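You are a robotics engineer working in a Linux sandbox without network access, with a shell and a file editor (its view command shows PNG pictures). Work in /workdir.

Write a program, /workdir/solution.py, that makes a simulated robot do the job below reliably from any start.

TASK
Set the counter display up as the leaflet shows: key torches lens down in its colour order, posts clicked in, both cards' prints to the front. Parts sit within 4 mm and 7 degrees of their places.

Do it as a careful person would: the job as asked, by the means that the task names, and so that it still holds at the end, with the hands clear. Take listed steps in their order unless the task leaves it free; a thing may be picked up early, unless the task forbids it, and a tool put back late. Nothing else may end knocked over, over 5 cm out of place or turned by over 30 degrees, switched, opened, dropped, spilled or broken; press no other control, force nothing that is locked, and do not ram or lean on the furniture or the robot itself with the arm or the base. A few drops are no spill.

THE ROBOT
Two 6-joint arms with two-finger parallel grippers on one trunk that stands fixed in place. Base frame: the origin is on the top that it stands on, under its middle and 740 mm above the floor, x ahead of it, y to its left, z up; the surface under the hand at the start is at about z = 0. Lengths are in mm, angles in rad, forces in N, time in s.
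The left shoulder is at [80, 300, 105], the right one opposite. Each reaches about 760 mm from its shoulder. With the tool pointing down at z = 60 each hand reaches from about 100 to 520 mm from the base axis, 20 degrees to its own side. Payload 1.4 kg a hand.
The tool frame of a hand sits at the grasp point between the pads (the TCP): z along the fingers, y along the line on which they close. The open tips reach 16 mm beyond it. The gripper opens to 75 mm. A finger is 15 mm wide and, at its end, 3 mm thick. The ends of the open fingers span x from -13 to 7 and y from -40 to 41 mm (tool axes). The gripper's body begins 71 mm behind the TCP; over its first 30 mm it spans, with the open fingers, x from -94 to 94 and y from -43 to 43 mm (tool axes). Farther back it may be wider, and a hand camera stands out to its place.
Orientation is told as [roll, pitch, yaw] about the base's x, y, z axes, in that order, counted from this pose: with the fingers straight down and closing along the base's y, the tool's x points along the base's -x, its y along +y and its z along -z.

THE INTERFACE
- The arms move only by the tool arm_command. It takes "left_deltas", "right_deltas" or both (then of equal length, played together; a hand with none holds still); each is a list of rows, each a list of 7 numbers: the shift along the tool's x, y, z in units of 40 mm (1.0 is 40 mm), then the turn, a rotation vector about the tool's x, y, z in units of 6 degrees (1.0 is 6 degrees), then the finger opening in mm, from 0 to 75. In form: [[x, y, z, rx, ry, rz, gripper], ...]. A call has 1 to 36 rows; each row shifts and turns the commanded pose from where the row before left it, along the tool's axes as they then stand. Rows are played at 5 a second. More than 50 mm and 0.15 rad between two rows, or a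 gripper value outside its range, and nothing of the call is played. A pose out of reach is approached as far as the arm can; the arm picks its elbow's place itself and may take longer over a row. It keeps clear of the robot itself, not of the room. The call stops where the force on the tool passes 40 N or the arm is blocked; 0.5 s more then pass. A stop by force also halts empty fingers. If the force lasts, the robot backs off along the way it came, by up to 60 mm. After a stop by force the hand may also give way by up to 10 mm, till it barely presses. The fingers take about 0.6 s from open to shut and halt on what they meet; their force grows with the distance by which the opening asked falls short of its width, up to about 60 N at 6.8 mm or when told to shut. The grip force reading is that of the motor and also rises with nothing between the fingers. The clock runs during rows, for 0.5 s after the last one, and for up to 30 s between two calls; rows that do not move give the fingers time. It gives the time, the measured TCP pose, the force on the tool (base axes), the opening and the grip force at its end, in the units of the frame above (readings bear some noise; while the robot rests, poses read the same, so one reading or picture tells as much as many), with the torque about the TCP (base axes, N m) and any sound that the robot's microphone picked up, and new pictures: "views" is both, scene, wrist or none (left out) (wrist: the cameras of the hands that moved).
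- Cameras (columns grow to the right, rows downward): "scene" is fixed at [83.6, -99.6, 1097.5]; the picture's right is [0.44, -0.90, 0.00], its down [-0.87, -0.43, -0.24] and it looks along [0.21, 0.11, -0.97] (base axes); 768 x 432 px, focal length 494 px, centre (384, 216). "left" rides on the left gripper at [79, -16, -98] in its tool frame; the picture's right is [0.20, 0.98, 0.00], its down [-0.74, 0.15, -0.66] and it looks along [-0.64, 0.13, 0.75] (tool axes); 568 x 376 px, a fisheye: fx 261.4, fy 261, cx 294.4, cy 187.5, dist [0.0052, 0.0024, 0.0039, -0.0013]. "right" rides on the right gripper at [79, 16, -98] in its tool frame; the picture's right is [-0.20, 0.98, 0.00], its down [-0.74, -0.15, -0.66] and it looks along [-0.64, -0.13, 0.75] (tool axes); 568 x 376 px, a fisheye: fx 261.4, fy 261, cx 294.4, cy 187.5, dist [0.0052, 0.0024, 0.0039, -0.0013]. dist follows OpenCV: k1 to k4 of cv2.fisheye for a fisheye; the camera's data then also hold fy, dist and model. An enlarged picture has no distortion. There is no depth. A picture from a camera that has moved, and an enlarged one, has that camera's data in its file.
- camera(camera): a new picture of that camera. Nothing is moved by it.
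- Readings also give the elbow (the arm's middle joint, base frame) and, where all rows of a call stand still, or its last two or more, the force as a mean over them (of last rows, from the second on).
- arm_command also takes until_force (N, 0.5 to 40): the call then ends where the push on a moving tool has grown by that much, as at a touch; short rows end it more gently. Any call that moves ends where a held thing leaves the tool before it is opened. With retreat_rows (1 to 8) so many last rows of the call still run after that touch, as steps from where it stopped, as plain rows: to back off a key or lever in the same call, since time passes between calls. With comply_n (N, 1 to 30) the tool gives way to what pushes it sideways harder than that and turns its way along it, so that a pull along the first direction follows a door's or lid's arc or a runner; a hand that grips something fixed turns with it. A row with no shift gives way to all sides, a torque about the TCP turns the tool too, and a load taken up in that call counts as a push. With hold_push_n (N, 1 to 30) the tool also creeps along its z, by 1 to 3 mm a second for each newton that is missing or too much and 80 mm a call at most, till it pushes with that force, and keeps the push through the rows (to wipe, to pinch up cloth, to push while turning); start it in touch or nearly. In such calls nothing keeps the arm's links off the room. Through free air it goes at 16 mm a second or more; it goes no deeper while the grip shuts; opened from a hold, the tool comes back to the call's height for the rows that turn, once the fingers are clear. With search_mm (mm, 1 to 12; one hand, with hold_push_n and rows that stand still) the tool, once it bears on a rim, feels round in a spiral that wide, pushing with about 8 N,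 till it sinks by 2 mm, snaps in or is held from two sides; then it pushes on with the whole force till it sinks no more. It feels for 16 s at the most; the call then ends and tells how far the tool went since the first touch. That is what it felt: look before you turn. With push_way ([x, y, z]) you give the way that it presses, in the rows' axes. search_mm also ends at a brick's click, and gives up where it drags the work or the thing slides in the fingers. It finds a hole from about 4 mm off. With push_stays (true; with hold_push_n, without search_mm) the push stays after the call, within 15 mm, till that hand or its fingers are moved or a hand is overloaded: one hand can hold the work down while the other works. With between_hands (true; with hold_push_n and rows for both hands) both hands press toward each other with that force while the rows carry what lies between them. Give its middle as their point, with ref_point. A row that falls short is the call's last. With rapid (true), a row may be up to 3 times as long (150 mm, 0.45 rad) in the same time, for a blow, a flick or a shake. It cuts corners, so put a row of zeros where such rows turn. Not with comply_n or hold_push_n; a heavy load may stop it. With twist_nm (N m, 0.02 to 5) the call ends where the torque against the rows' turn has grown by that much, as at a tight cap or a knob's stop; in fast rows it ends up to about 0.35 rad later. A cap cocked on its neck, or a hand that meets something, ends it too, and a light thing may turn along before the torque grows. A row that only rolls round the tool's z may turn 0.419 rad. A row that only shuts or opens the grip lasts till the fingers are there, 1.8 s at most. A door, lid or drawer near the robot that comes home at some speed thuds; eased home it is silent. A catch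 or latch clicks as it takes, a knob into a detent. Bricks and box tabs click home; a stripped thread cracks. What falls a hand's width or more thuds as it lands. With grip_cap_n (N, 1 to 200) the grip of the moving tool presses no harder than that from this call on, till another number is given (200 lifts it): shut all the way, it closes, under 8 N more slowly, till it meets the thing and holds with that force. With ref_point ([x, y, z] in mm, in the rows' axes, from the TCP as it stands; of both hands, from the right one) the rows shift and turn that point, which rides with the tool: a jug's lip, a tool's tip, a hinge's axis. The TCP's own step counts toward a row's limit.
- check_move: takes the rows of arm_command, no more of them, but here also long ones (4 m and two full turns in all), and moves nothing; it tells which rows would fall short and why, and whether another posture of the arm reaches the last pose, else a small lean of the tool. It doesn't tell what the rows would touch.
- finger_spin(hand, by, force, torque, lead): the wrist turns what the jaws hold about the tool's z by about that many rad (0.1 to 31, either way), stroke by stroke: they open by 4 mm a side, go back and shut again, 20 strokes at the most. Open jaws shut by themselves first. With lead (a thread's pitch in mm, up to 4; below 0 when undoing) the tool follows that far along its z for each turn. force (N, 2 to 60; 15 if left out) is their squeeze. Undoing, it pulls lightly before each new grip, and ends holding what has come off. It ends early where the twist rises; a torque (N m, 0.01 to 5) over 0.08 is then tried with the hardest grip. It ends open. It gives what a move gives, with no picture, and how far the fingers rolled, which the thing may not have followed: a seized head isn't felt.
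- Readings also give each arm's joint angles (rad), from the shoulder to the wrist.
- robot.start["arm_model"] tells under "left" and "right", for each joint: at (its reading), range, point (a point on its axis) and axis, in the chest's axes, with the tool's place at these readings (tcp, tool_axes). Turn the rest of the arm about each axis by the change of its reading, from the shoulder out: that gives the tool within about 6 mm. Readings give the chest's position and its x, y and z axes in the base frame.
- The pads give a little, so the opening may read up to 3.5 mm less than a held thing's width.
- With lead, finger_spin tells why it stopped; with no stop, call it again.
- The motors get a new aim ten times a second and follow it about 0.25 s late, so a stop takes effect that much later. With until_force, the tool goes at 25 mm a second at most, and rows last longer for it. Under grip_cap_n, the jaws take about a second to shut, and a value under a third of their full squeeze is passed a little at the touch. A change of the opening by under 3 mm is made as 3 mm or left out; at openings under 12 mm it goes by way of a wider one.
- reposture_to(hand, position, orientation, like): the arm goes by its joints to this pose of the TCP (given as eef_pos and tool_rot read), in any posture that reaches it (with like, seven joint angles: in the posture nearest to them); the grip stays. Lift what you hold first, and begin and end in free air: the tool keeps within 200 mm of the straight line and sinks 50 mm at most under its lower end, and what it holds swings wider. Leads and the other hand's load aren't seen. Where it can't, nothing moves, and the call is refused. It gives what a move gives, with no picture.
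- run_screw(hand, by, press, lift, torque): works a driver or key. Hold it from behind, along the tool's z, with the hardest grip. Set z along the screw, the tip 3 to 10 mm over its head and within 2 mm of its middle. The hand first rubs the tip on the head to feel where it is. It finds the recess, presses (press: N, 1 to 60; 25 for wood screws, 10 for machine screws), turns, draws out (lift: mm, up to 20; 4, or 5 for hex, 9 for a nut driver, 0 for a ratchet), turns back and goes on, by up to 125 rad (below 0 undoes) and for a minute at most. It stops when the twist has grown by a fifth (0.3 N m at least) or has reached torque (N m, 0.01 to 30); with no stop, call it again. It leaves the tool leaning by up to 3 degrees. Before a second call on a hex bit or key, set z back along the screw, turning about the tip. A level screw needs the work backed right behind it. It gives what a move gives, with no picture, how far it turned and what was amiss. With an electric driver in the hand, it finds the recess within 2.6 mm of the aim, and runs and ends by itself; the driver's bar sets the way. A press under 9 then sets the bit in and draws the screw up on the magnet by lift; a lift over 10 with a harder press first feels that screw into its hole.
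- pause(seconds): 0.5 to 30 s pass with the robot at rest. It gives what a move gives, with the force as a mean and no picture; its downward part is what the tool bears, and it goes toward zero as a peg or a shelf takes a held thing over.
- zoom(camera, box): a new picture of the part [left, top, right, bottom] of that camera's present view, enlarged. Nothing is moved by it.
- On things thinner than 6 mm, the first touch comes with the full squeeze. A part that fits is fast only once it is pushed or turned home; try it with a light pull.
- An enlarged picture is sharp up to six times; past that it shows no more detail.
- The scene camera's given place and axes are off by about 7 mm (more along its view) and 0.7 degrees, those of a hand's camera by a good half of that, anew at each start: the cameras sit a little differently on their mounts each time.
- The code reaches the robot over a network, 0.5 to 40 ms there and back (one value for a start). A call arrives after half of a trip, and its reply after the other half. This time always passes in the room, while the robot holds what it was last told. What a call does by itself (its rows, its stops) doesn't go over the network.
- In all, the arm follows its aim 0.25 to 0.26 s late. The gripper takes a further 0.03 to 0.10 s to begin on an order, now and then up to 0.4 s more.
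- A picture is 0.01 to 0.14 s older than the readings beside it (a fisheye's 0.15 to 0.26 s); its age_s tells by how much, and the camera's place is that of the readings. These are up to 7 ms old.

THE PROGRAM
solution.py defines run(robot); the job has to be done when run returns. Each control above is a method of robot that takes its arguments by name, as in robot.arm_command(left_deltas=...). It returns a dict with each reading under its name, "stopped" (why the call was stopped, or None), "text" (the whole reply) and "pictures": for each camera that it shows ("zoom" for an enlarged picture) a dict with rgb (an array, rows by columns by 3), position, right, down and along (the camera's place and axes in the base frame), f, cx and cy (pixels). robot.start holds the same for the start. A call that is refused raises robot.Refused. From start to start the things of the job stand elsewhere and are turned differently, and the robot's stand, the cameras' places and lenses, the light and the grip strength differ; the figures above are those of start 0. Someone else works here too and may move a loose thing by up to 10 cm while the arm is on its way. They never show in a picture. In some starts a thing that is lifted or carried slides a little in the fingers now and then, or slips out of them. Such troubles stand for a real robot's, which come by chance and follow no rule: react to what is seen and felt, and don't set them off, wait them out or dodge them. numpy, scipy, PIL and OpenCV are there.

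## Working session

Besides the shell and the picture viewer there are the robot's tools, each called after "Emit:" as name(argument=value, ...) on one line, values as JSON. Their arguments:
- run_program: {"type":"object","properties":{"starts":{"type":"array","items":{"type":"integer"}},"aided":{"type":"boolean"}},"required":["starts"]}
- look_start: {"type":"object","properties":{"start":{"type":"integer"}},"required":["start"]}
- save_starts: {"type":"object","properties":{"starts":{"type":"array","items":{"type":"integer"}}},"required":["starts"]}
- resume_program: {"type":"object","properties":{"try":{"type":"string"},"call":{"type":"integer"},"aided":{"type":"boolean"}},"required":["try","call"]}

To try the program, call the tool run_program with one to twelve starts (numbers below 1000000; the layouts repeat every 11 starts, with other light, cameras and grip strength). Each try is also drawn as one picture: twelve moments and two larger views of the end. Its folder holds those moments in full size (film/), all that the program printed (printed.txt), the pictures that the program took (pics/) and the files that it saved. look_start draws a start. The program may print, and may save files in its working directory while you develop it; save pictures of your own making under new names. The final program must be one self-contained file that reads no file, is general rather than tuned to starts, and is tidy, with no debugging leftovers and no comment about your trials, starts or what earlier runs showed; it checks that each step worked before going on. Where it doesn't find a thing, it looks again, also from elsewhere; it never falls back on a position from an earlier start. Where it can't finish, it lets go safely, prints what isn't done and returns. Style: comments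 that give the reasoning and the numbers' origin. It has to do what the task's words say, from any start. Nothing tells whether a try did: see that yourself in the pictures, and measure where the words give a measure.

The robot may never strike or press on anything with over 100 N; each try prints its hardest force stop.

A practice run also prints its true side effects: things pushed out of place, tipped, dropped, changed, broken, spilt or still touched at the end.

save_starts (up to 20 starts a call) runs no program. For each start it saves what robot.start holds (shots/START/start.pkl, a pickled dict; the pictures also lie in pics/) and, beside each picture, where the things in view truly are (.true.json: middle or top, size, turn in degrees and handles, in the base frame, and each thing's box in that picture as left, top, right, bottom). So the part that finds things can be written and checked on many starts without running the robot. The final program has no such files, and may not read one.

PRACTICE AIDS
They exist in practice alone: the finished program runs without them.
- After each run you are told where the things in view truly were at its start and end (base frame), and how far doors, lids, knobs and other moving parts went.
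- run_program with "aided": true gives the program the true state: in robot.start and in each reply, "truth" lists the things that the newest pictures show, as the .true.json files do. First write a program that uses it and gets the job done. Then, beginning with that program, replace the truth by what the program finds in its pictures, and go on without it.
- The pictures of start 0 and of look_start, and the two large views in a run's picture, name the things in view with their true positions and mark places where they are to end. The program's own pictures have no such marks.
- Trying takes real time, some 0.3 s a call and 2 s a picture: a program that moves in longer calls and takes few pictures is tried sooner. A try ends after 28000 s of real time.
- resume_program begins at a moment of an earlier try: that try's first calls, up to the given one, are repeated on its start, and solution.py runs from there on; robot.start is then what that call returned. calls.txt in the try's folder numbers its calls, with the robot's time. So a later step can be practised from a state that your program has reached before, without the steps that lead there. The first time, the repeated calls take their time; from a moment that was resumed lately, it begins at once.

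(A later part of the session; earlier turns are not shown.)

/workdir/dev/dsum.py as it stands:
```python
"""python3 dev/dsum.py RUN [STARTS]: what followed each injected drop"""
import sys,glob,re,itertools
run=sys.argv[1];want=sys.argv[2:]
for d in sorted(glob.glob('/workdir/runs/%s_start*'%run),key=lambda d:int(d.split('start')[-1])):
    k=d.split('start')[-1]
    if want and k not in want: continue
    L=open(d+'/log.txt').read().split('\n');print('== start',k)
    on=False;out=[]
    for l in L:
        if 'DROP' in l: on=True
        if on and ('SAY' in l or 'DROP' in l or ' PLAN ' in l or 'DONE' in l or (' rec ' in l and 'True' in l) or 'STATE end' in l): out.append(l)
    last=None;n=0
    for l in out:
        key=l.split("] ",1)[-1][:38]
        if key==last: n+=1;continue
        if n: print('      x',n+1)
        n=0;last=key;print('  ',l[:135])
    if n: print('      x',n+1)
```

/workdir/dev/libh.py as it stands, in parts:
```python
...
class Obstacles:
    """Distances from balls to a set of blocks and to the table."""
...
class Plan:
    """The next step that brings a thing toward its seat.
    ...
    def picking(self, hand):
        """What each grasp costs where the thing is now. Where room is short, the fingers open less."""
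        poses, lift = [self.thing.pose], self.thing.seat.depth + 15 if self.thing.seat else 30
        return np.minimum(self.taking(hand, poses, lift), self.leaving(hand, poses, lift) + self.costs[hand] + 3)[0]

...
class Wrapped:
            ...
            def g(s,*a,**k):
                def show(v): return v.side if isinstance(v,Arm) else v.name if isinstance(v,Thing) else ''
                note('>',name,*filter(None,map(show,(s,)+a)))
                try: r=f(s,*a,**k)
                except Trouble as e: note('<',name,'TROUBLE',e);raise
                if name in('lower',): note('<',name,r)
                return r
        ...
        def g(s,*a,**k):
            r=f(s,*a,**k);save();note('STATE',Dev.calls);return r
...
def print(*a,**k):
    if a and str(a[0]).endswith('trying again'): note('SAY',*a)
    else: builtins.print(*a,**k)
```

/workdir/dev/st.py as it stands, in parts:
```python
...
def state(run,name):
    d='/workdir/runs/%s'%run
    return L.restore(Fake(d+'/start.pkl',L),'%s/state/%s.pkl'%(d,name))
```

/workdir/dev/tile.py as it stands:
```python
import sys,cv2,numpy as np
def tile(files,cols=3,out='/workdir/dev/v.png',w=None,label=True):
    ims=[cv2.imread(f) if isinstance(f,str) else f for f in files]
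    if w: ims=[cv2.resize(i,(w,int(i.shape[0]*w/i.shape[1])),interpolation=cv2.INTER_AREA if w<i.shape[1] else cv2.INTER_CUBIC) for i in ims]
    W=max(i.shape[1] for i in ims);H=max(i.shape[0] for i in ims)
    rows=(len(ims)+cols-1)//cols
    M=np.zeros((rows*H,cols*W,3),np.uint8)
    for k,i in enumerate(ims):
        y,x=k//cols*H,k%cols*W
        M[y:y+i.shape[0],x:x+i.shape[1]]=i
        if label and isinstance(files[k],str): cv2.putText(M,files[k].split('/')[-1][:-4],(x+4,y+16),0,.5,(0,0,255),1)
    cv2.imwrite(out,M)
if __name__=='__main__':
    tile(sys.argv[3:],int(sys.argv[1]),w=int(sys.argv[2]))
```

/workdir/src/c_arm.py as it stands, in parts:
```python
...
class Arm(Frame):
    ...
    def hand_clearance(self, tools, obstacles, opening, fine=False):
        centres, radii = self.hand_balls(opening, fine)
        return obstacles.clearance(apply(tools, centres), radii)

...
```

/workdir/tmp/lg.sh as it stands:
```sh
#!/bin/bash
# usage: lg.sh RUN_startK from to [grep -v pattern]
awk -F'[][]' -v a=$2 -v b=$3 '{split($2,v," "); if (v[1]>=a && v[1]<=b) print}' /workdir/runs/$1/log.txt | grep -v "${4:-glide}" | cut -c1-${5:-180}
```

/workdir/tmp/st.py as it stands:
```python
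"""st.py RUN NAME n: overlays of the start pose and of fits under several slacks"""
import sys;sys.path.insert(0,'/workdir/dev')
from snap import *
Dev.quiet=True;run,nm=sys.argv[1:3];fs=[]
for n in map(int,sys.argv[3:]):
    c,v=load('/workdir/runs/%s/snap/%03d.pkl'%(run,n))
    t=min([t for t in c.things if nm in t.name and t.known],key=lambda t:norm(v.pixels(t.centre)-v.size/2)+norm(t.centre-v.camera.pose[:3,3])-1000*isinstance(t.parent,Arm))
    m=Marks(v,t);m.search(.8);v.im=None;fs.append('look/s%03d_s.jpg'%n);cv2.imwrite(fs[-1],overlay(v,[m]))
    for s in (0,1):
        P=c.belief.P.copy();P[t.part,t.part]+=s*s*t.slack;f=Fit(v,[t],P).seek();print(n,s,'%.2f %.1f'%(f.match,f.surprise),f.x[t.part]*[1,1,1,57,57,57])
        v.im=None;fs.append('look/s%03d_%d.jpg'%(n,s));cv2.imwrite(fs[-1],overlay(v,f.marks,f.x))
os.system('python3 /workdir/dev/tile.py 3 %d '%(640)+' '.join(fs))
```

Emit:
run_program(starts=[0,1,2,3,4,5,6,7,8,9,10], aided=true)

```text
start 0: the program ran to its end; ended at 321 s after 230 calls; force stops 0; side effects: none; picture: runs/039_start0/film.png
truly, at the start (base frame, mm): display base middle [355.0, -84.0, 15.0], turned 93.0 degrees; low step middle [602.0, -240.0, 12.0], turned 94.0 degrees; key torch middle [373.0, 182.0, 11.0], turned 66.0 degrees; key torch middle [186.0, 28.0, 11.0], turned 61.0 degrees; key torch middle [480.0, 201.0, 11.0], turned 98.0 degrees; key torch middle [259.0, 244.0, 11.0], turned 87.0 degrees; tall step middle [206.0, -347.0, 24.0], turned -81.0 degrees; key torch middle [262.0, 103.0, 11.0], turned 89.0 degrees; key torch middle [394.0, 289.0, 11.0], turned 69.0 degrees; key torch middle [233.0, 332.0, 11.0], turned 88.0 degrees; key torch middle [408.0, 95.0, 11.0], turned 95.0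 degrees; post cap middle [479.0, -34.0, 8.0], turned -23.0 degrees; post cap middle [181.0, 134.0, 8.0], turned -72.0 degrees; header card middle [466.0, -356.0, 36.0], turned -82.0 degrees; price card middle [415.0, -363.0, 23.0], turned -82.0 degrees; display post middle [401.0, -264.0, 84.0], turned -82.0 degrees
truly, at the end (base frame, mm): display base middle [302.0, -106.0, 15.0], turned 9.0 degrees; low step middle [307.0, -135.0, 22.0], turned -171.0 degrees; key torch middle [373.0, 182.0, 11.0], turned 66.0 degrees; key torch middle [186.0, 28.0, 11.0], turned 61.0 degrees; key torch middle [480.0, 201.0, 11.0], turned 98.0 degrees; key torch middle [259.0, 244.0, 11.0], turned 87.0 degrees; tall step middle [298.0, -86.0, 34.0], turned 9.0 degrees; key torch middle [262.0, 103.0, 11.0], turned 89.0 degrees; key torch middle [394.0, 289.0, 11.0], turned 69.0 degrees; key torch middle [233.0, 332.0, 11.0], turned 88.0 degrees; key torch middle [408.0, 95.0, 11.0], turned 95.0 degrees; post cap middle [479.0, -34.0, 8.0], turned -23.0 degrees; post cap middle [181.0, 134.0, 8.0], turned -72.0 degrees; header card middle [466.0, -356.0, 36.0], turned -82.0 degrees; price card middle [415.0, -363.0, 23.0], turned -82.0 degrees; display post middle [401.0, -264.0, 84.0], turned -82.0 degrees
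Not in place: green torch, purple torch, red torch, yellow torch, red torch, yellow torch, green torch, purple torch, post, post, header card, cap, cap, price card
real 574 s; misses 1.2/1 0.2/0

start 1: the program ran to its end; ended at 263 s after 176 calls; force stops 0; side effects: none; picture: runs/039_start1/film.png
truly, at the start (base frame, mm): display base middle [362.0, -108.0, 15.0], turned 4.0 degrees; low step middle [107.0, -107.0, 12.0], turned -86.0 degrees; key torch middle [478.0, 150.0, 11.0], turned 90.0 degrees; key torch middle [186.0, 78.0, 11.0], turned 93.0 degrees; key torch middle [406.0, 331.0, 11.0], turned 71.0 degrees; key torch middle [195.0, 231.0, 11.0], turned 60.0 degrees; tall step middle [220.0, -460.0, 24.0], turned -103.0 degrees; key torch middle [290.0, 183.0, 11.0], turned 69.0 degrees; key torch middle [414.0, 254.0, 11.0], turned 75.0 degrees; key torch middle [299.0, 342.0, 11.0], turned 35.0 degrees; key torch middle [485.0, 37.0, 11.0], turned 107.0 degrees; post cap middle [480.0, 284.0, 8.0], turned 47.0 degrees; post cap middle [311.0, 57.0, 8.0], turned -121.0 degrees; header card middle [586.0, -257.0, 36.0], turned -92.0 degrees; price card middle [534.0, -256.0, 23.0], turned -92.0 degrees; display post middle [537.0, -156.0, 84.0], turned -92.0 degrees
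truly, at the end (base frame, mm): display base middle [333.0, -140.0, 15.0], turned 1.0 degrees; low step middle [334.0, -168.0, 22.0], turned 1.0 degrees; key torch middle [478.0, 150.0, 11.0], turned 90.0 degrees; key torch middle [186.0, 78.0, 11.0], turned 93.0 degrees; key torch middle [406.0, 331.0, 11.0], turned 71.0 degrees; key torch middle [195.0, 231.0, 11.0], turned 60.0 degrees; tall step middle [372.0, -383.0, 20.0], turned -83.0 degrees; key torch middle [290.0, 183.0, 11.0], turned 69.0 degrees; key torch middle [414.0, 254.0, 11.0], turned 75.0 degrees; key torch middle [299.0, 342.0, 11.0], turned 35.0 degrees; key torch middle [485.0, 37.0, 11.0], turned 107.0 degrees; post cap middle [480.0, 284.0, 8.0], turned 47.0 degrees; post cap middle [311.0, 57.0, 8.0], turned -121.0 degrees; header card middle [586.0, -257.0, 36.0], turned -92.0 degrees; price card middle [534.0, -256.0, 23.0], turned -92.0 degrees; display post middle [537.0, -156.0, 84.0], turned -92.0 degrees
GAVE UP the tall step could not be brought to its place
Not in place: tall step, green torch, purple torch, red torch, yellow torch, red torch, yellow torch, green torch, purple torch, post, post, header card, cap, cap, price card
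real 767 s; misses 0.4/0

start 2: the program ran to its end; ended at 336 s after 221 calls; force stops 0; side effects: none; picture: runs/039_start2/film.png
truly, at the start (base frame, mm): display base middle [269.0, -273.0, 15.0], turned -12.0 degrees; low step middle [99.0, -493.0, 12.0], turned -46.0 degrees; key torch middle [418.0, -14.0, 11.0], turned 77.0 degrees; key torch middle [280.0, -130.0, 11.0], turned 101.0 degrees; key torch middle [384.0, 110.0, 11.0], turned 71.0 degrees; key torch middle [254.0, 39.0, 11.0], turned 77.0 degrees; tall step middle [432.0, -525.0, 24.0], turned -66.0 degrees; key torch middle [157.0, -66.0, 11.0], turned 98.0 degrees; key torch middle [407.0, 47.0, 11.0], turned 81.0 degrees; key torch middle [206.0, 118.0, 11.0], turned 95.0 degrees; key torch middle [385.0, -117.0, 11.0], turned 108.0 degrees; post cap middle [301.0, 196.0, 8.0], turned 16.0 degrees; post cap middle [452.0, 111.0, 8.0], turned 66.0 degrees; header card middle [581.0, -475.0, 36.0], turned -93.0 degrees; price card middle [529.0, -472.0, 23.0], turned -93.0 degrees; display post middle [534.0, -372.0, 84.0], turned -93.0 degrees
truly, at the end (base frame, mm): display base middle [346.0, -280.0, 15.0], turned -2.0 degrees; low step middle [346.0, -309.0, 22.0], turned 178.0 degrees; key torch middle [418.0, -14.0, 11.0], turned 77.0 degrees; key torch middle [280.0, -130.0, 11.0], turned 101.0 degrees; key torch middle [384.0, 110.0, 11.0], turned 71.0 degrees; key torch middle [254.0, 39.0, 11.0], turned 77.0 degrees; tall step middle [346.0, -259.0, 34.0], turned -2.0 degrees; key torch middle [157.0, -66.0, 11.0], turned 98.0 degrees; key torch middle [407.0, 47.0, 11.0], turned 81.0 degrees; key torch middle [385.0, -117.0, 11.0], turned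 108.0 degrees; post cap middle [301.0, 196.0, 8.0], turned 16.0 degrees; post cap middle [452.0, 111.0, 8.0], turned 66.0 degrees; header card middle [581.0, -475.0, 36.0], turned -93.0 degrees; price card middle [529.0, -472.0, 23.0], turned -93.0 degrees; display post middle [534.0, -372.0, 84.0], turned -93.0 degrees; display post middle [524.0, -572.0, 84.0], turned -93.0 degrees
Not in place: green torch, purple torch, red torch, yellow torch, red torch, yellow torch, green torch, purple torch, post, post, header card, cap, cap, price card
real 683 s; misses 0.5/0 0.5/0

start 3: the program ran to its end; ended at 233 s after 145 calls; force stops 0; side effects: none; picture: runs/039_start3/film.png
truly, at the start (base frame, mm): display base middle [278.0, -273.0, 15.0], turned -54.0 degrees; low step middle [569.0, -508.0, 12.0], turned 91.0 degrees; key torch middle [384.0, -24.0, 11.0], turned 74.0 degrees; key torch middle [284.0, -87.0, 11.0], turned 84.0 degrees; key torch middle [469.0, 136.0, 11.0], turned 32.0 degrees; key torch middle [164.0, 26.0, 11.0], turned 69.0 degrees; tall step middle [171.0, -471.0, 24.0], turned -178.0 degrees; key torch middle [283.0, 18.0, 11.0], turned 61.0 degrees; key torch middle [469.0, -29.0, 11.0], turned 89.0 degrees; key torch middle [335.0, 132.0, 11.0], turned 47.0 degrees; key torch middle [406.0, -95.0, 11.0], turned 84.0 degrees; post cap middle [100.0, -105.0, 8.0], turned 120.0 degrees; post cap middle [483.0, -137.0, 8.0], turned -82.0 degrees; header card middle [463.0, -568.0, 36.0], turned -94.0 degrees; price card middle [411.0, -564.0, 23.0], turned -94.0 degrees; display post middle [418.0, -465.0, 84.0], turned -94.0 degrees
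truly, at the end (base frame, mm): display base middle [338.0, -279.0, 15.0], turned -17.0 degrees; low step middle [489.0, -421.0, 17.0], turned 119.0 degrees; key torch middle [384.0, -24.0, 11.0], turned 74.0 degrees; key torch middle [284.0, -87.0, 11.0], turned 84.0 degrees; key torch middle [469.0, 136.0, 11.0], turned 32.0 degrees; key torch middle [164.0, 26.0, 11.0], turned 69.0 degrees; tall step middle [171.0, -471.0, 24.0], turned -178.0 degrees; key torch middle [283.0, 18.0, 11.0], turned 61.0 degrees; key torch middle [469.0, -29.0, 11.0], turned 89.0 degrees; key torch middle [335.0, 132.0, 11.0], turned 47.0 degrees; key torch middle [406.0, -95.0, 11.0], turned 84.0 degrees; post cap middle [100.0, -105.0, 8.0], turned 120.0 degrees; post cap middle [483.0, -137.0, 8.0], turned -82.0 degrees; header card middle [463.0, -568.0, 36.0], turned -94.0 degrees; price card middle [411.0, -564.0, 23.0], turned -94.0 degrees; display post middle [418.0, -465.0, 84.0], turned -94.0 degrees
GAVE UP the low step could not be brought to its place
Not in place: low step, tall step, green torch, purple torch, red torch, yellow torch, red torch, yellow torch, green torch, purple torch, post, post, header card, cap, cap, price card
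real 701 s; misses

start 4: the program ran to its end; ended at 348 s after 227 calls; force stops 0; side effects: none; picture: runs/039_start4/film.png
truly, at the start (base frame, mm): display base middle [182.0, 107.0, 15.0], turned 83.0 degrees; low step middle [261.0, -107.0, 12.0], turned -20.0 degrees; key torch middle [406.0, 386.0, 11.0], turned 75.0 degrees; key torch middle [382.0, 200.0, 11.0], turned 82.0 degrees; key torch middle [401.0, 516.0, 11.0], turned 63.0 degrees; key torch middle [194.0, 345.0, 11.0], turned 71.0 degrees; tall step middle [398.0, 60.0, 24.0], turned -158.0 degrees; key torch middle [287.0, 396.0, 11.0], turned 92.0 degrees; key torch middle [385.0, 448.0, 11.0], turned 81.0 degrees; key torch middle [206.0, 487.0, 11.0], turned 75.0 degrees; key torch middle [403.0, 316.0, 11.0], turned 59.0 degrees; post cap middle [572.0, 38.0, 8.0], turned 120.0 degrees; post cap middle [233.0, 570.0, 8.0], turned 64.0 degrees; header card middle [489.0, -168.0, 36.0], turned -90.0 degrees; price card middle [437.0, -169.0, 23.0], turned -90.0 degrees; display post middle [437.0, -69.0, 84.0], turned -90.0 degrees
truly, at the end (base frame, mm): display base middle [243.0, -101.0, 15.0], turned 15.0 degrees; low step middle [250.0, -129.0, 22.0], turned 15.0 degrees; key torch middle [406.0, 386.0, 11.0], turned 75.0 degrees; key torch middle [360.0, 237.0, 11.0], turned 165.0 degrees; key torch middle [401.0, 516.0, 11.0], turned 63.0 degrees; key torch middle [194.0, 345.0, 11.0], turned 71.0 degrees; tall step middle [238.0, -81.0, 34.0], turned 15.0 degrees; key torch middle [287.0, 396.0, 11.0], turned 92.0 degrees; key torch middle [385.0, 448.0, 11.0], turned 81.0 degrees; key torch middle [206.0, 487.0, 11.0], turned 75.0 degrees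; key torch middle [403.0, 316.0, 11.0], turned 59.0 degrees; post cap middle [572.0, 38.0, 8.0], turned 120.0 degrees; post cap middle [233.0, 570.0, 8.0], turned 64.0 degrees; header card middle [489.0, -168.0, 36.0], turned -90.0 degrees; price card middle [437.0, -169.0, 23.0], turned -90.0 degrees; display post middle [437.0, -69.0, 84.0], turned -90.0 degrees
Not in place: green torch, purple torch, red torch, yellow torch, red torch, yellow torch, green torch, purple torch, post, post, header card, cap, cap, price card
real 687 s; misses 0.4/0 0.3/0

start 5: the program ran to its end; ended at 364 s after 259 calls; force stops 0; side effects: none; picture: runs/039_start5/film.png
truly, at the start (base frame, mm): display base middle [261.0, -278.0, 15.0], turned -126.0 degrees; low step middle [145.0, -503.0, 12.0], turned -33.0 degrees; key torch middle [413.0, -17.0, 11.0], turned 75.0 degrees; key torch middle [303.0, -100.0, 11.0], turned 79.0 degrees; key torch middle [411.0, 154.0, 11.0], turned 48.0 degrees; key torch middle [285.0, 48.0, 11.0], turned 81.0 degrees; tall step middle [347.0, -541.0, 24.0], turned -97.0 degrees; key torch middle [291.0, -27.0, 11.0], turned 76.0 degrees; key torch middle [372.0, 81.0, 11.0], turned 79.0 degrees; key torch middle [187.0, 67.0, 11.0], turned 61.0 degrees; key torch middle [399.0, -101.0, 11.0], turned 74.0 degrees; post cap middle [440.0, -253.0, 8.0], turned -86.0 degrees; post cap middle [122.0, -89.0, 8.0], turned 95.0 degrees; header card middle [534.0, -541.0, 36.0], turned -61.0 degrees; price card middle [488.0, -566.0, 23.0], turned -61.0 degrees; display post middle [440.0, -478.0, 84.0], turned -61.0 degrees
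truly, at the end (base frame, mm): display base middle [309.0, -289.0, 15.0], turned -21.0 degrees; low step middle [299.0, -316.0, 22.0], turned 159.0 degrees; key torch middle [413.0, -17.0, 11.0], turned 75.0 degrees; key torch middle [303.0, -100.0, 11.0], turned 79.0 degrees; key torch middle [411.0, 154.0, 11.0], turned 48.0 degrees; key torch middle [285.0, 48.0, 11.0], turned 81.0 degrees; tall step middle [317.0, -269.0, 34.0], turned -22.0 degrees; key torch middle [291.0, -27.0, 11.0], turned 76.0 degrees; key torch middle [372.0, 81.0, 11.0], turned 79.0 degrees; key torch middle [187.0, 67.0, 11.0], turned 61.0 degrees; key torch middle [399.0, -101.0, 11.0], turned 74.0 degrees; post cap middle [202.0, -86.0, 8.0], turned -101.0 degrees; post cap middle [122.0, -89.0, 8.0], turned 95.0 degrees; header card middle [534.0, -541.0, 36.0], turned -61.0 degrees; price card middle [488.0, -566.0, 23.0], turned -61.0 degrees; display post middle [440.0, -478.0, 84.0], turned -61.0 degrees
Not in place: green torch, purple torch, red torch, yellow torch, red torch, yellow torch, green torch, purple torch, post, post, header card, cap, cap, price card
real 626 s; misses 0.4/0 0.4/0

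start 6: the program ran to its end; ended at 602 s after 327 calls; force stops 0; side effects: none; picture: runs/039_start6/film.png
truly, at the start (base frame, mm): display base middle [358.0, -270.0, 15.0], turned 164.0 degrees; low step middle [138.0, -498.0, 12.0], turned 130.0 degrees; key torch middle [369.0, -13.0, 11.0], turned 83.0 degrees; key torch middle [281.0, -110.0, 11.0], turned 71.0 degrees; key torch middle [408.0, 148.0, 11.0], turned 96.0 degrees; key torch middle [225.0, 41.0, 11.0], turned 81.0 degrees; tall step middle [349.0, -521.0, 24.0], turned 68.0 degrees; key torch middle [264.0, -33.0, 11.0], turned 84.0 degrees; key torch middle [468.0, 13.0, 11.0], turned 98.0 degrees; key torch middle [337.0, 68.0, 11.0], turned 74.0 degrees; key torch middle [385.0, -118.0, 11.0], turned 102.0 degrees; post cap middle [129.0, -225.0, 8.0], turned 156.0 degrees; post cap middle [383.0, 246.0, 8.0], turned 77.0 degrees; header card middle [539.0, -538.0, 36.0], turned -103.0 degrees; price card middle [489.0, -526.0, 23.0], turned -103.0 degrees; display post middle [512.0, -429.0, 84.0], turned -103.0 degrees
truly, at the end (base frame, mm): display base middle [359.0, -286.0, 15.0], turned -163.0 degrees; low step middle [253.0, 276.0, 12.0], turned -142.0 degrees; key torch middle [369.0, -13.0, 11.0], turned 83.0 degrees; key torch middle [282.0, -129.0, 13.0], turned -70.0 degrees; key torch middle [408.0, 148.0, 11.0], turned 96.0 degrees; key torch middle [225.0, 41.0, 11.0], turned 81.0 degrees; tall step middle [349.0, -521.0, 24.0], turned 68.0 degrees; key torch middle [264.0, -33.0, 11.0], turned 84.0 degrees; key torch middle [468.0, 13.0, 11.0], turned 98.0 degrees; key torch middle [337.0, 68.0, 11.0], turned 74.0 degrees; key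 torch middle [385.0, -118.0, 11.0], turned 102.0 degrees; post cap middle [129.0, -225.0, 8.0], turned 156.0 degrees; post cap middle [383.0, 246.0, 8.0], turned 77.0 degrees; header card middle [539.0, -538.0, 36.0], turned -103.0 degrees; price card middle [489.0, -526.0, 23.0], turned -103.0 degrees; display post middle [512.0, -429.0, 84.0], turned -103.0 degrees
GAVE UP the low step could not be brought to its place
Not in place: low step, tall step, green torch, purple torch, red torch, yellow torch, red torch, yellow torch, green torch, purple torch, post, post, header card, cap, cap, price card
real 948 s; misses

start 7: the program ran to its end; ended at 311 s after 218 calls; force stops 0; side effects: none; picture: runs/039_start7/film.png
truly, at the start (base frame, mm): display base middle [270.0, -238.0, 15.0], turned -92.0 degrees; low step middle [29.0, -484.0, 12.0], turned -54.0 degrees; key torch middle [421.0, -8.0, 11.0], turned 89.0 degrees; key torch middle [123.0, -103.0, 11.0], turned 96.0 degrees; key torch middle [422.0, 186.0, 11.0], turned 89.0 degrees; key torch middle [127.0, 22.0, 11.0], turned 112.0 degrees; tall step middle [275.0, -489.0, 24.0], turned -68.0 degrees; key torch middle [240.0, 1.0, 11.0], turned 89.0 degrees; key torch middle [328.0, 139.0, 11.0], turned 46.0 degrees; key torch middle [165.0, 196.0, 11.0], turned 96.0 degrees; key torch middle [327.0, -55.0, 11.0], turned 54.0 degrees; post cap middle [437.0, 74.0, 8.0], turned 68.0 degrees; post cap middle [451.0, -163.0, 8.0], turned 35.0 degrees; header card middle [480.0, -438.0, 36.0], turned -116.0 degrees; price card middle [432.0, -414.0, 23.0], turned -116.0 degrees; display post middle [478.0, -325.0, 84.0], turned -116.0 degrees
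truly, at the end (base frame, mm): display base middle [313.0, -266.0, 15.0], turned -26.0 degrees; low step middle [301.0, -292.0, 22.0], turned -26.0 degrees; key torch middle [421.0, -8.0, 11.0], turned 89.0 degrees; key torch middle [123.0, -103.0, 11.0], turned 96.0 degrees; key torch middle [422.0, 186.0, 11.0], turned 89.0 degrees; key torch middle [127.0, 22.0, 11.0], turned 112.0 degrees; tall step middle [322.0, -247.0, 34.0], turned -26.0 degrees; key torch middle [240.0, 1.0, 11.0], turned 89.0 degrees; key torch middle [328.0, 139.0, 11.0], turned 46.0 degrees; key torch middle [165.0, 196.0, 11.0], turned 96.0 degrees; key torch middle [327.0, -55.0, 11.0], turned 54.0 degrees; post cap middle [437.0, 74.0, 8.0], turned 68.0 degrees; post cap middle [451.0, -163.0, 8.0], turned 35.0 degrees; header card middle [480.0, -438.0, 36.0], turned -116.0 degrees; price card middle [432.0, -414.0, 23.0], turned -116.0 degrees; display post middle [478.0, -325.0, 84.0], turned -116.0 degrees
Not in place: green torch, purple torch, red torch, yellow torch, red torch, yellow torch, green torch, purple torch, post, post, header card, cap, cap, price card
real 573 s; misses 0.6/0 0.2/0

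start 8: the program ran to its end; ended at 332 s after 230 calls; force stops 0; side effects: none; picture: runs/039_start8/film.png
truly, at the start (base frame, mm): display base middle [288.0, -79.0, 15.0], turned 169.0 degrees; low step middle [171.0, -371.0, 12.0], turned -87.0 degrees; key torch middle [361.0, 180.0, 11.0], turned 81.0 degrees; key torch middle [122.0, 70.0, 11.0], turned 46.0 degrees; key torch middle [324.0, 327.0, 11.0], turned 65.0 degrees; key torch middle [163.0, 242.0, 11.0], turned 75.0 degrees; tall step middle [244.0, -401.0, 24.0], turned 88.0 degrees; key torch middle [229.0, 96.0, 11.0], turned 97.0 degrees; key torch middle [443.0, 155.0, 11.0], turned 82.0 degrees; key torch middle [226.0, 346.0, 11.0], turned 59.0 degrees; key torch middle [318.0, 58.0, 11.0], turned 95.0 degrees; post cap middle [384.0, 255.0, 8.0], turned 169.0 degrees; post cap middle [426.0, 62.0, 8.0], turned 149.0 degrees; header card middle [421.0, -400.0, 36.0], turned -114.0 degrees; price card middle [373.0, -379.0, 23.0], turned -114.0 degrees; display post middle [414.0, -287.0, 84.0], turned -114.0 degrees
truly, at the end (base frame, mm): display base middle [346.0, -141.0, 15.0], turned -130.0 degrees; low step middle [324.0, -122.0, 22.0], turned -131.0 degrees; key torch middle [361.0, 180.0, 11.0], turned 81.0 degrees; key torch middle [122.0, 70.0, 11.0], turned 46.0 degrees; key torch middle [324.0, 327.0, 11.0], turned 65.0 degrees; key torch middle [163.0, 242.0, 11.0], turned 75.0 degrees; tall step middle [362.0, -155.0, 34.0], turned -130.0 degrees; key torch middle [229.0, 96.0, 11.0], turned 97.0 degrees; key torch middle [443.0, 155.0, 11.0], turned 82.0 degrees; key torch middle [226.0, 346.0, 11.0], turned 59.0 degrees; key torch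 middle [318.0, 58.0, 11.0], turned 96.0 degrees; post cap middle [384.0, 255.0, 8.0], turned 169.0 degrees; post cap middle [426.0, 62.0, 8.0], turned 149.0 degrees; header card middle [421.0, -400.0, 36.0], turned -114.0 degrees; price card middle [373.0, -379.0, 23.0], turned -114.0 degrees; display post middle [414.0, -287.0, 84.0], turned -114.0 degrees
Not in place: green torch, purple torch, red torch, yellow torch, red torch, yellow torch, green torch, purple torch, post, post, header card, cap, cap, price card
real 605 s; misses 0.5/0 0.2/0

start 9: the program ran to its end; ended at 415 s after 280 calls; force stops 0; side effects: none; picture: runs/039_start9/film.png
truly, at the start (base frame, mm): display base middle [385.0, 217.0, 15.0], turned -85.0 degrees; low step middle [140.0, 146.0, 12.0], turned -152.0 degrees; key torch middle [380.0, 482.0, 11.0], turned 66.0 degrees; key torch middle [240.0, 392.0, 11.0], turned 104.0 degrees; key torch middle [409.0, 624.0, 11.0], turned 107.0 degrees; key torch middle [277.0, 543.0, 11.0], turned 80.0 degrees; tall step middle [239.0, -143.0, 24.0], turned -40.0 degrees; key torch middle [238.0, 472.0, 11.0], turned 96.0 degrees; key torch middle [380.0, 548.0, 11.0], turned 79.0 degrees; key torch middle [309.0, 652.0, 11.0], turned 91.0 degrees; key torch middle [363.0, 409.0, 11.0], turned 86.0 degrees; post cap middle [209.0, 313.0, 8.0], turned 92.0 degrees; post cap middle [220.0, 607.0, 8.0], turned 128.0 degrees; header card middle [521.0, -47.0, 36.0], turned -70.0 degrees; price card middle [472.0, -65.0, 23.0], turned -70.0 degrees; display post middle [437.0, 29.0, 84.0], turned -70.0 degrees
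truly, at the end (base frame, mm): display base middle [236.0, -57.0, 15.0], turned -97.0 degrees; low step middle [236.0, 87.0, 18.0], turned -171.0 degrees; key torch middle [380.0, 482.0, 11.0], turned 66.0 degrees; key torch middle [240.0, 392.0, 11.0], turned 104.0 degrees; key torch middle [409.0, 624.0, 11.0], turned 107.0 degrees; key torch middle [277.0, 543.0, 11.0], turned 80.0 degrees; tall step middle [455.0, -286.0, 24.0], turned -4.0 degrees; key torch middle [238.0, 472.0, 11.0], turned 96.0 degrees; key torch middle [380.0, 548.0, 11.0], turned 79.0 degrees; key torch middle [309.0, 652.0, 11.0], turned 91.0 degrees; key torch middle [363.0, 409.0, 11.0], turned 86.0 degrees; post cap middle [209.0, 313.0, 8.0], turned 92.0 degrees; post cap middle [220.0, 607.0, 8.0], turned 128.0 degrees; header card middle [521.0, -47.0, 36.0], turned -70.0 degrees; price card middle [472.0, -65.0, 23.0], turned -70.0 degrees; display post middle [437.0, 29.0, 84.0], turned -70.0 degrees
GAVE UP the low step could not be brought to its place
Not in place: low step, tall step, green torch, purple torch, red torch, yellow torch, red torch, yellow torch, green torch, purple torch, post, post, header card, cap, cap, price card
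real 897 s; misses

start 10: the program ran to its end; ended at 292 s after 214 calls; force stops 0; side effects: none; picture: runs/039_start10/film.png
truly, at the start (base frame, mm): display base middle [340.0, -273.0, 15.0], turned 27.0 degrees; low step middle [80.0, -477.0, 12.0], turned 159.0 degrees; key torch middle [389.0, -13.0, 11.0], turned 79.0 degrees; key torch middle [265.0, -100.0, 11.0], turned 69.0 degrees; key torch middle [413.0, 156.0, 11.0], turned 100.0 degrees; key torch middle [287.0, 39.0, 11.0], turned 77.0 degrees; tall step middle [355.0, -537.0, 24.0], turned -116.0 degrees; key torch middle [269.0, -25.0, 11.0], turned 73.0 degrees; key torch middle [447.0, 64.0, 11.0], turned 77.0 degrees; key torch middle [280.0, 107.0, 11.0], turned 77.0 degrees; key torch middle [401.0, -106.0, 11.0], turned 89.0 degrees; post cap middle [151.0, 85.0, 8.0], turned 50.0 degrees; post cap middle [153.0, -76.0, 8.0], turned 133.0 degrees; header card middle [610.0, -525.0, 36.0], turned -109.0 degrees; price card middle [561.0, -508.0, 23.0], turned -109.0 degrees; display post middle [529.0, -603.0, 84.0], turned -109.0 degrees
truly, at the end (base frame, mm): display base middle [368.0, -293.0, 15.0], turned -13.0 degrees; low step middle [362.0, -321.0, 22.0], turned 167.0 degrees; key torch middle [389.0, -13.0, 11.0], turned 79.0 degrees; key torch middle [265.0, -100.0, 11.0], turned 69.0 degrees; key torch middle [413.0, 156.0, 11.0], turned 100.0 degrees; key torch middle [287.0, 39.0, 11.0], turned 77.0 degrees; tall step middle [373.0, -272.0, 34.0], turned 167.0 degrees; key torch middle [269.0, -25.0, 11.0], turned 73.0 degrees; key torch middle [447.0, 64.0, 11.0], turned 77.0 degrees; key torch middle [280.0, 107.0, 11.0], turned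 77.0 degrees; key torch middle [401.0, -106.0, 11.0], turned 89.0 degrees; post cap middle [151.0, 85.0, 8.0], turned 50.0 degrees; post cap middle [153.0, -76.0, 8.0], turned 133.0 degrees; header card middle [610.0, -525.0, 36.0], turned -109.0 degrees; price card middle [561.0, -508.0, 23.0], turned -109.0 degrees; display post middle [593.0, -414.0, 84.0], turned -109.0 degrees
Not in place: green torch, purple torch, red torch, yellow torch, red torch, yellow torch, green torch, purple torch, post, post, header card, cap, cap, price card
real 516 s; misses 0.2/0 0.2/0
```

```bash
cd /workdir; python3 dev/dsum.py 039 1 3 6 9 | cut -c1-130 | head -120
```

```text
== start 1
   [60 c97 262s] DROP low step (171 -113 58 | 5 1 132)
   [60 c98 263s] SAY the low step has left the right hand; trying again
   [70 c111 301s]   rec left low step [ 155. -114.   12.] True match 0.78 colour 0.98 (153 -109 -0 | 0 0 116)
   [71 c113 307s] PLAN low step right take cost 1.3 at (153 -109 0 | 0 0 116) (24 5 27 | 180 24 90)
   [74 c121 322s] PLAN low step right set in cost 0.2 at (152 -110 28 | 0 1 116) 
   [82 c144 386s] DONE low step miss 0.4 0.4 vs truth [ 3.4 -7.  -0.7] yaw -0.7 tilt 0
   [82 c144 387s] PLAN tall step right take cost 0.0 at (218 -466 0 | 0 0 76) (3 0 30 | 180 12 0)
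   [85 c155 403s] PLAN tall step right set in cost 0.0 at (218 -466 28 | -0 -0 76) 
   [85 c157 409s] DROP tall step (337 -345 72 | -12 -1 104)
   [85 c158 410s] SAY the tall step has left the right hand; trying again
   [94 c170 461s]   rec right tall step [ 376. -391.   20.] True match 0.77 colour 0.97 (350 -394 20 | 90 0 96)
   [95 c172 506s] SAY no grasp brings the tall step to its place; trying again
      x 14
== start 3
   [63 c106 280s] DROP low step (447 -394 80 | 3 -2 131)
   [63 c107 282s] SAY the low step has left the right hand; trying again
   [80 c130 336s]   rec right low step [ 505. -442.   12.] True match 0.63 colour 0.92 (498 -432 -0 | 0 -0 116)
   [81 c132 344s] PLAN low step right take cost 1.7 at (497 -432 -0 | 0 -0 116) (-26 3 28 | 180 12 120)
   [82 c134 349s] SAY the low step is not where it was; trying again
   [86 c139 372s]   rec right low step [ 492. -426.   11.] True match 0.91 colour 0.91 (487 -428 14 | -176 -2 118)
   [87 c141 410s] SAY no grasp brings the low step to its place; trying again
      x 13
== start 6
   [66 c106 287s] DROP low step (293 -447 106 | -3 13 151)
   [66 c107 288s] SAY the low step has left the right hand; trying again
   [143 c213 572s]   rec right low step [ 239. -474.   12.] True match 0.64 colour 0.85 (238 -476 23 | 180 0 142)
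   [144 c215 595s] SAY no grasp brings the low step to its place; trying again
   [148 c220 611s]   rec right tall step [ 339. -521.   24.] True match 0.91 colour 0.96 (338 -525 -0 | -0 0 68)
   [148 c220 626s] PLAN low step right take cost 17.1 at (239 -477 23 | -180 0 142) (2 0 -4 | 0 0 0)
   [151 c229 654s] PLAN low step right hand over cost 15.6 at (261 -497 50 | 180 -0 140) 
   [153 c234 680s] SAY the low step is not where it was; trying again
   [153 c234 687s] PLAN low step right hand over cost 14.3 at (358 -131 197 | 94 -22 161) 
   [155 c240 711s] SAY the low step is not where it was; trying again
   [155 c240 718s] PLAN low step right lay down cost 22.4 at (244 -70 130 | -129 57 -92) 
   [157 c249 742s] PLAN low step left take cost 11.9 at (176 -114 23 | 180 -0 115) (7 0 -0 | 0 -48 0)
   [158 c252 748s] SAY the low step has moved; trying again
   [158 c252 751s] PLAN low step left take cost 12.3 at (164 -97 23 | -180 0 115) (2 0 -4 | 0 0 0)
   [161 c264 767s] PLAN low step left hand over cost 7.5 at (177 -113 43 | 180 -0 115) 
   [163 c269 780s] SAY the low step is not where it was; trying again
   [163 c269 781s] PLAN low step left hand over cost 11.7 at (274 -27 170 | -92 14 -166) 
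   [165 c275 794s] SAY the low step is not where it was; trying again
   [165 c275 795s] PLAN low step left hand over cost 10.4 at (154 -77 223 | -101 81 -177) 
   [167 c280 807s] SAY the low step is not where it was; trying again
   [167 c280 808s] PLAN low step left hand over cost 8.7 at (301 -40 161 | -88 41 171) 
   [169 c284 817s] SAY the low step is not where it was; trying again
   [169 c284 818s] PLAN low step left hand over cost 13.5 at (234 -19 212 | -25 86 -124) 
   [171 c289 830s] SAY the low step is not where it was; trying again
   [171 c289 848s] PLAN low step left hand over cost 9.4 at (235 -42 206 | -40 81 -136) 
   [173 c294 869s] SAY the low step is not where it was; trying again
   [173 c294 870s] PLAN low step left hand over cost 8.3 at (255 67 191 | 113 65 15) 
   [175 c300 886s] SAY the low step is not where it was; trying again
   [175 c300 886s] PLAN low step left hand over cost 8.2 at (235 -4 201 | -104 3 -156) 
   [177 c306 902s] SAY the low step is not where it was; trying again
   [177 c306 903s] PLAN low step left hand over cost 10.4 at (284 40 198 | 104 -11 28) 
   [179 c310 915s] SAY the low step is not where it was; trying again
   [179 c310 916s] PLAN low step left hand over cost 11.0 at (314 98 207 | 44 86 -32) 
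   [181 c315 928s] SAY the low step is not where it was; trying again
   [181 c315 928s] SAY no place to lay the low step down; trying again
      x 3
== start 9
   [73 c101 312s] DROP tall step (288 -144 60 | -0 -1 150)
   [73 c102 313s] SAY the tall step has left the right hand; trying again
   [82 c115 340s]   rec right tall step [ 258. -151.   24.] True match 0.90 colour 0.90 (251 -145 0 | -0 0 142)
   [91 c148 401s] PLAN low step left take cost 0.8 at (128 145 -0 | 0 0 28) (-27 2 28 | 180 12 150)
   [94 c153 417s] SAY the low step is not where it was; trying again
   [96 c156 422s]   rec scene low step [214. 122.  11.] True match 0.92 colour 0.97 (214 119 0 | 0 -0 28)
   [98 c158 427s] PLAN low step right take cost 1.5 at (214 119 0 | 0 -0 28) (-21 -4 27 | 180 24 -60)
   [101 c169 446s] PLAN low step right set in cost 0.5 at (211 115 22 | -1 1 28) 
   [101 c170 449s] DROP low step (225 65 82 | -6 -10 11)
   [101 c171 450s] SAY the low step has left the right hand; trying again
   [167 c260 693s]   rec left low step [213.  68.  12.] True match 0.93 colour 0.33 (224 84 17 | 164 1 8)
   [168 c262 711s] SAY no grasp brings the low step to its place; trying again
   [176 c274 732s]   rec right tall step [ 468. -295.   23.] True match 0.92 colour 0.97 (444 -290 0 | 0 0 -4)
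   [177 c276 747s] SAY no grasp brings the low step to its place; trying again
      x 12
```

```bash
cd /workdir; python3 dev/tile.py 3 500 runs/039_start1/look/095.jpg runs/039_start3/look/087.jpg runs/039_start9/look/168.jpg runs/039_start6/look/{143,153,163}.jpg; cat dev/st.py; tmp/lg.sh 039_start6 160 167 glide 150
```

```text
"""load a saved state of a practice run"""
import sys,os;sys.path.insert(0,'/workdir/dev')
import libh as L
from libh import *
from fake import Fake
def state(run,name):
    d='/workdir/runs/%s'%run
    return L.restore(Fake(d+'/start.pkl',L),'%s/state/%s.pkl'%(d,name))
[160 c257 759s]   fit left low step match 0.57 surprise 2 n 131 moved 1.2/0.5
[160 c257 760s]   fit left low step match 0.76 surprise 3 n 128 moved 4.5/0.8
[160 c257 760s]   fit left low step match 0.76 surprise 1 n 128 moved 4.1/1.1
[161 c264 765s]   fit left low step match 0.56 surprise 2 n 84 moved 1.5/0.3
[161 c264 766s]   fit left low step match 0.64 surprise 1 n 83 moved 3.3/0.5
[161 c264 766s]   fit left low step match 0.78 surprise 6 n 103 moved 22.5/0.6
[161 c264 766s] STATE 264
[161 c264 767s] PLAN low step left hand over cost 7.5 at (177 -113 43 | 180 -0 115) 
[161 c264 767s] > hand_over left
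[162 c266 773s]   fit left low step match 0.75 surprise 0 n 97 moved 0.2/0.2
[162 c266 773s]   fit left low step match 0.79 surprise 0 n 96 moved 0.2/0.3
[162 c266 774s]   fit left low step match 0.78 surprise 1 n 94 moved 1.1/4.5
[162 c267 775s] > grip right low step
[163 c269 779s]   fit right low step match 0.30 surprise 0 n 353 moved 2.6/0.8
[163 c269 780s]   fit right low step match 0.28 surprise 0 n 357 moved 2.4/0.8
[163 c269 780s]   fit right low step match 0.25 surprise 0 n 353 moved 2.9/1.3
[163 c269 780s]   UNSEEN low step
[163 c269 780s] < grip TROUBLE the low step is not where it was
[163 c269 780s] < hand_over TROUBLE the low step is not where it was
[163 c269 780s] SAY the low step is not where it was; trying again
[163 c269 781s] PLAN low step left hand over cost 11.7 at (274 -27 170 | -92 14 -166) 
[163 c269 781s] > hand_over left
[164 c272 787s]   fit left low step match 0.75 surprise 0 n 86 moved 0.4/0.1
[164 c272 788s]   fit left low step match 0.79 surprise 4 n 93 moved 3.8/4.0
[164 c272 788s]   fit left low step match 0.76 surprise 1 n 93 moved 8.0/2.6
[164 c273 789s] > grip right low step
[165 c275 793s]   fit right low step match 0.31 surprise 0 n 274 moved 2.8/0.2
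[165 c275 794s]   fit right low step match 0.27 surprise 2 n 444 moved 4.8/3.0
[165 c275 794s]   fit right low step match 0.26 surprise 1 n 323 moved 11.2/4.1
[165 c275 794s]   UNSEEN low step
[165 c275 794s] < grip TROUBLE the low step is not where it was
[165 c275 794s] < hand_over TROUBLE the low step is not where it was
[165 c275 794s] SAY the low step is not where it was; trying again
[165 c275 795s] PLAN low step left hand over cost 10.4 at (154 -77 223 | -101 81 -177) 
[165 c275 795s] > hand_over left
[166 c278 801s]   fit left low step match 0.82 surprise 0 n 91 moved 0.4/0.2
[166 c278 801s]   fit left low step match 0.82 surprise 0 n 92 moved 0.4/0.3
[166 c278 802s] > grip right low step
[167 c280 806s]   fit right low step match 0.30 surprise 0 n 430 moved 2.3/0.5
[167 c280 807s]   fit right low step match 0.29 surprise 0 n 431 moved 2.5/0.4
[167 c280 807s]   fit right low step match 0.23 surprise 3 n 255 moved 3.3/7.8
[167 c280 807s]   UNSEEN low step
[167 c280 807s] < grip TROUBLE the low step is not where it was
[167 c280 807s] < hand_over TROUBLE the low step is not where it was
[167 c280 807s] SAY the low step is not where it was; trying again
[167 c280 808s] PLAN low step left hand over cost 8.7 at (301 -40 161 | -88 41 171) 
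[167 c280 808s] > hand_over left
```

View /workdir/dev/v.png

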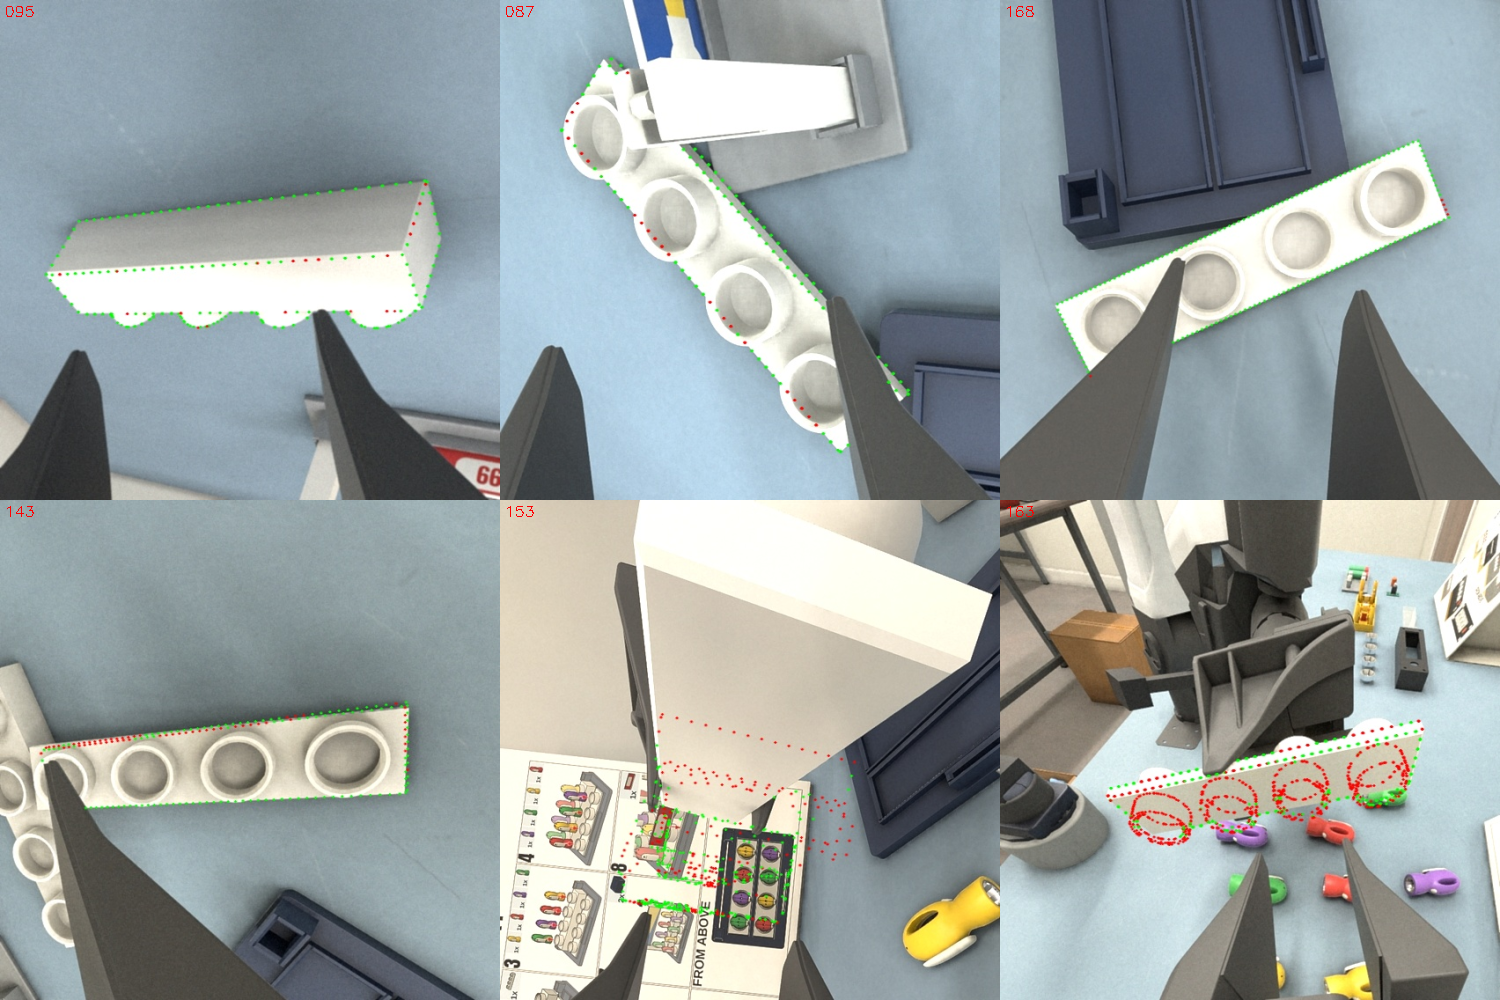

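```bash
cd /workdir; cat > tmp/t1.py <<'E'
import sys;sys.path.insert(0,'dev')
from st import *
c=state('039_start1','end');t=c.tall_step;seat=c.places[1][0]
p=Plan(c,t)
n=len(t.kind.grasps)
for h in c.hands.values():
    b=p.picking(h);print(h.side,'own ok',np.isfinite(p.costs[h]).sum(),'of',len(b),'pick',np.flatnonzero(np.isfinite(b)),b[np.isfinite(b)].round(1))
print(n)
side=[k for k,g in enumerate(t.kind.grasps) if abs(g[0][2,1])>.9];print(side,p.costs[c.right][side].round(1))
own=Obstacles([b for b in t.kind.blocks],-np.inf)
print(c.right.hand_clearance(p.tools[side],own,p.openings[side],True).round(1))
E
python3 tmp/t1.py; sed -n 1,203p src/c_arm.py | grep -n "FINGER\b\|def \|FINGER_BACK\|PALM\|TIP" | head -50; sed -n '/^FINGER = /,/^PALM/p' src/c_arm.py
```

```text
left own ok 378 of 576 pick [] []
right own ok 378 of 576 pick [] []
288
[234, 235, 236, 237, 238, 239, 240, 241, 242, 243, 244, 245, 246, 247, 248, 249, 250, 251, 252, 253, 254, 255, 256, 257, 258, 259, 260, 261, 262, 263, 264, 265, 266, 267, 268, 269] [inf inf inf inf inf inf inf inf inf inf inf inf inf inf inf inf inf inf inf inf inf inf inf inf inf inf inf inf inf inf inf inf inf inf inf inf]
[-6.6 -6.3 -3.6 -1.3 -0.2 -0.1 -1.2 -3.5 -6.4 -6.6 -6.3 -3.6 -1.3 -0.2 -0.1 -1.2 -3.5 -6.4 -6.6 -6.3 -3.6 -1.3 -0.2 -0.1 -1.2 -3.5 -6.4 -6.6 -6.3 -3.6 -1.3 -0.2 -0.1 -1.2 -3.5 -6.4]
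15:FINGER = np.array([[15.7, -4.8, 6.6, 0.0, 2.5], [-11.5, -27.5, 7.0, 0.4, 7.0], [-35.0, -47.6, 7.2, 1.8, 16.2],
17:TIP = FINGER[0, 0]
18:FINGER_BACK = np.array([-0.34, 0, -0.94])  # along the wedge's middle
19:PALM = ((-94, 5), (-45, 45), (-100, -62))
21:    (0, 38, TIP, 0), (85, 8, -105, 29), (-94, 45, -62, 0), (5, 45, -62, 0), (-76, 27, -83, 20))])
30:def joint_frames(q):
39:def joint_angles(T):
55:def leeway(q):
68:def finger_points(levels, pitch):
72:        back, front, inner, outer = (np.interp(-z, -FINGER[:, 0], FINGER[:, k]) for k in range(1, 5))
80:    FINE = finger_points((TIP, 12, 8, 3, -3, -11.5, -20, -28, -35, -44, -52.2, -60.7), 8)
81:    COARSE = finger_points((TIP, 2, -11.5, -35, -52.2), 30)
87:    def __init__(self, belief, side, foot):
98:    def read(self, reading):
105:    def doubt(self, P, times):
111:    def levers_at(q):
117:    def errors(self, levers):
121:    def frames_at(self, q):
125:    def frames(self):
133:    def pose(self):
136:    def twists(self):
144:    def posture(self, poses):
149:    def reading(self, q):
152:    def hand_balls(self, opening, fine=False, load=()):
163:    def hand_clearance(self, tools, obstacles, opening, fine=False):
168:    def link_centres(frames):
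171:    def clearance(self, q, obstacles, opening, fine=False, load=()):
184:    def hand_blocks(self, opening):
186:        blocks = [block(*PALM), block((-78, -10), (-34, 34), (-166, -100), 34)]
187:        levels = (TIP, 9, 2, -5, -12, -20, -28, -36, -48, -62)
196:    def blocks(self, q=None, opening=None):
FINGER = np.array([[15.7, -4.8, 6.6, 0.0, 2.5], [-11.5, -27.5, 7.0, 0.4, 7.0], [-35.0, -47.6, 7.2, 1.8, 16.2],
                   [-52.2, -72.6, 7.0, 3.6, 24.6], [-60.7, -82.0, 7.0, 3.7, 24.7]])
TIP = FINGER[0, 0]
FINGER_BACK = np.array([-0.34, 0, -0.94])  # along the wedge's middle
PALM = ((-94, 5), (-45, 45), (-100, -62))
```

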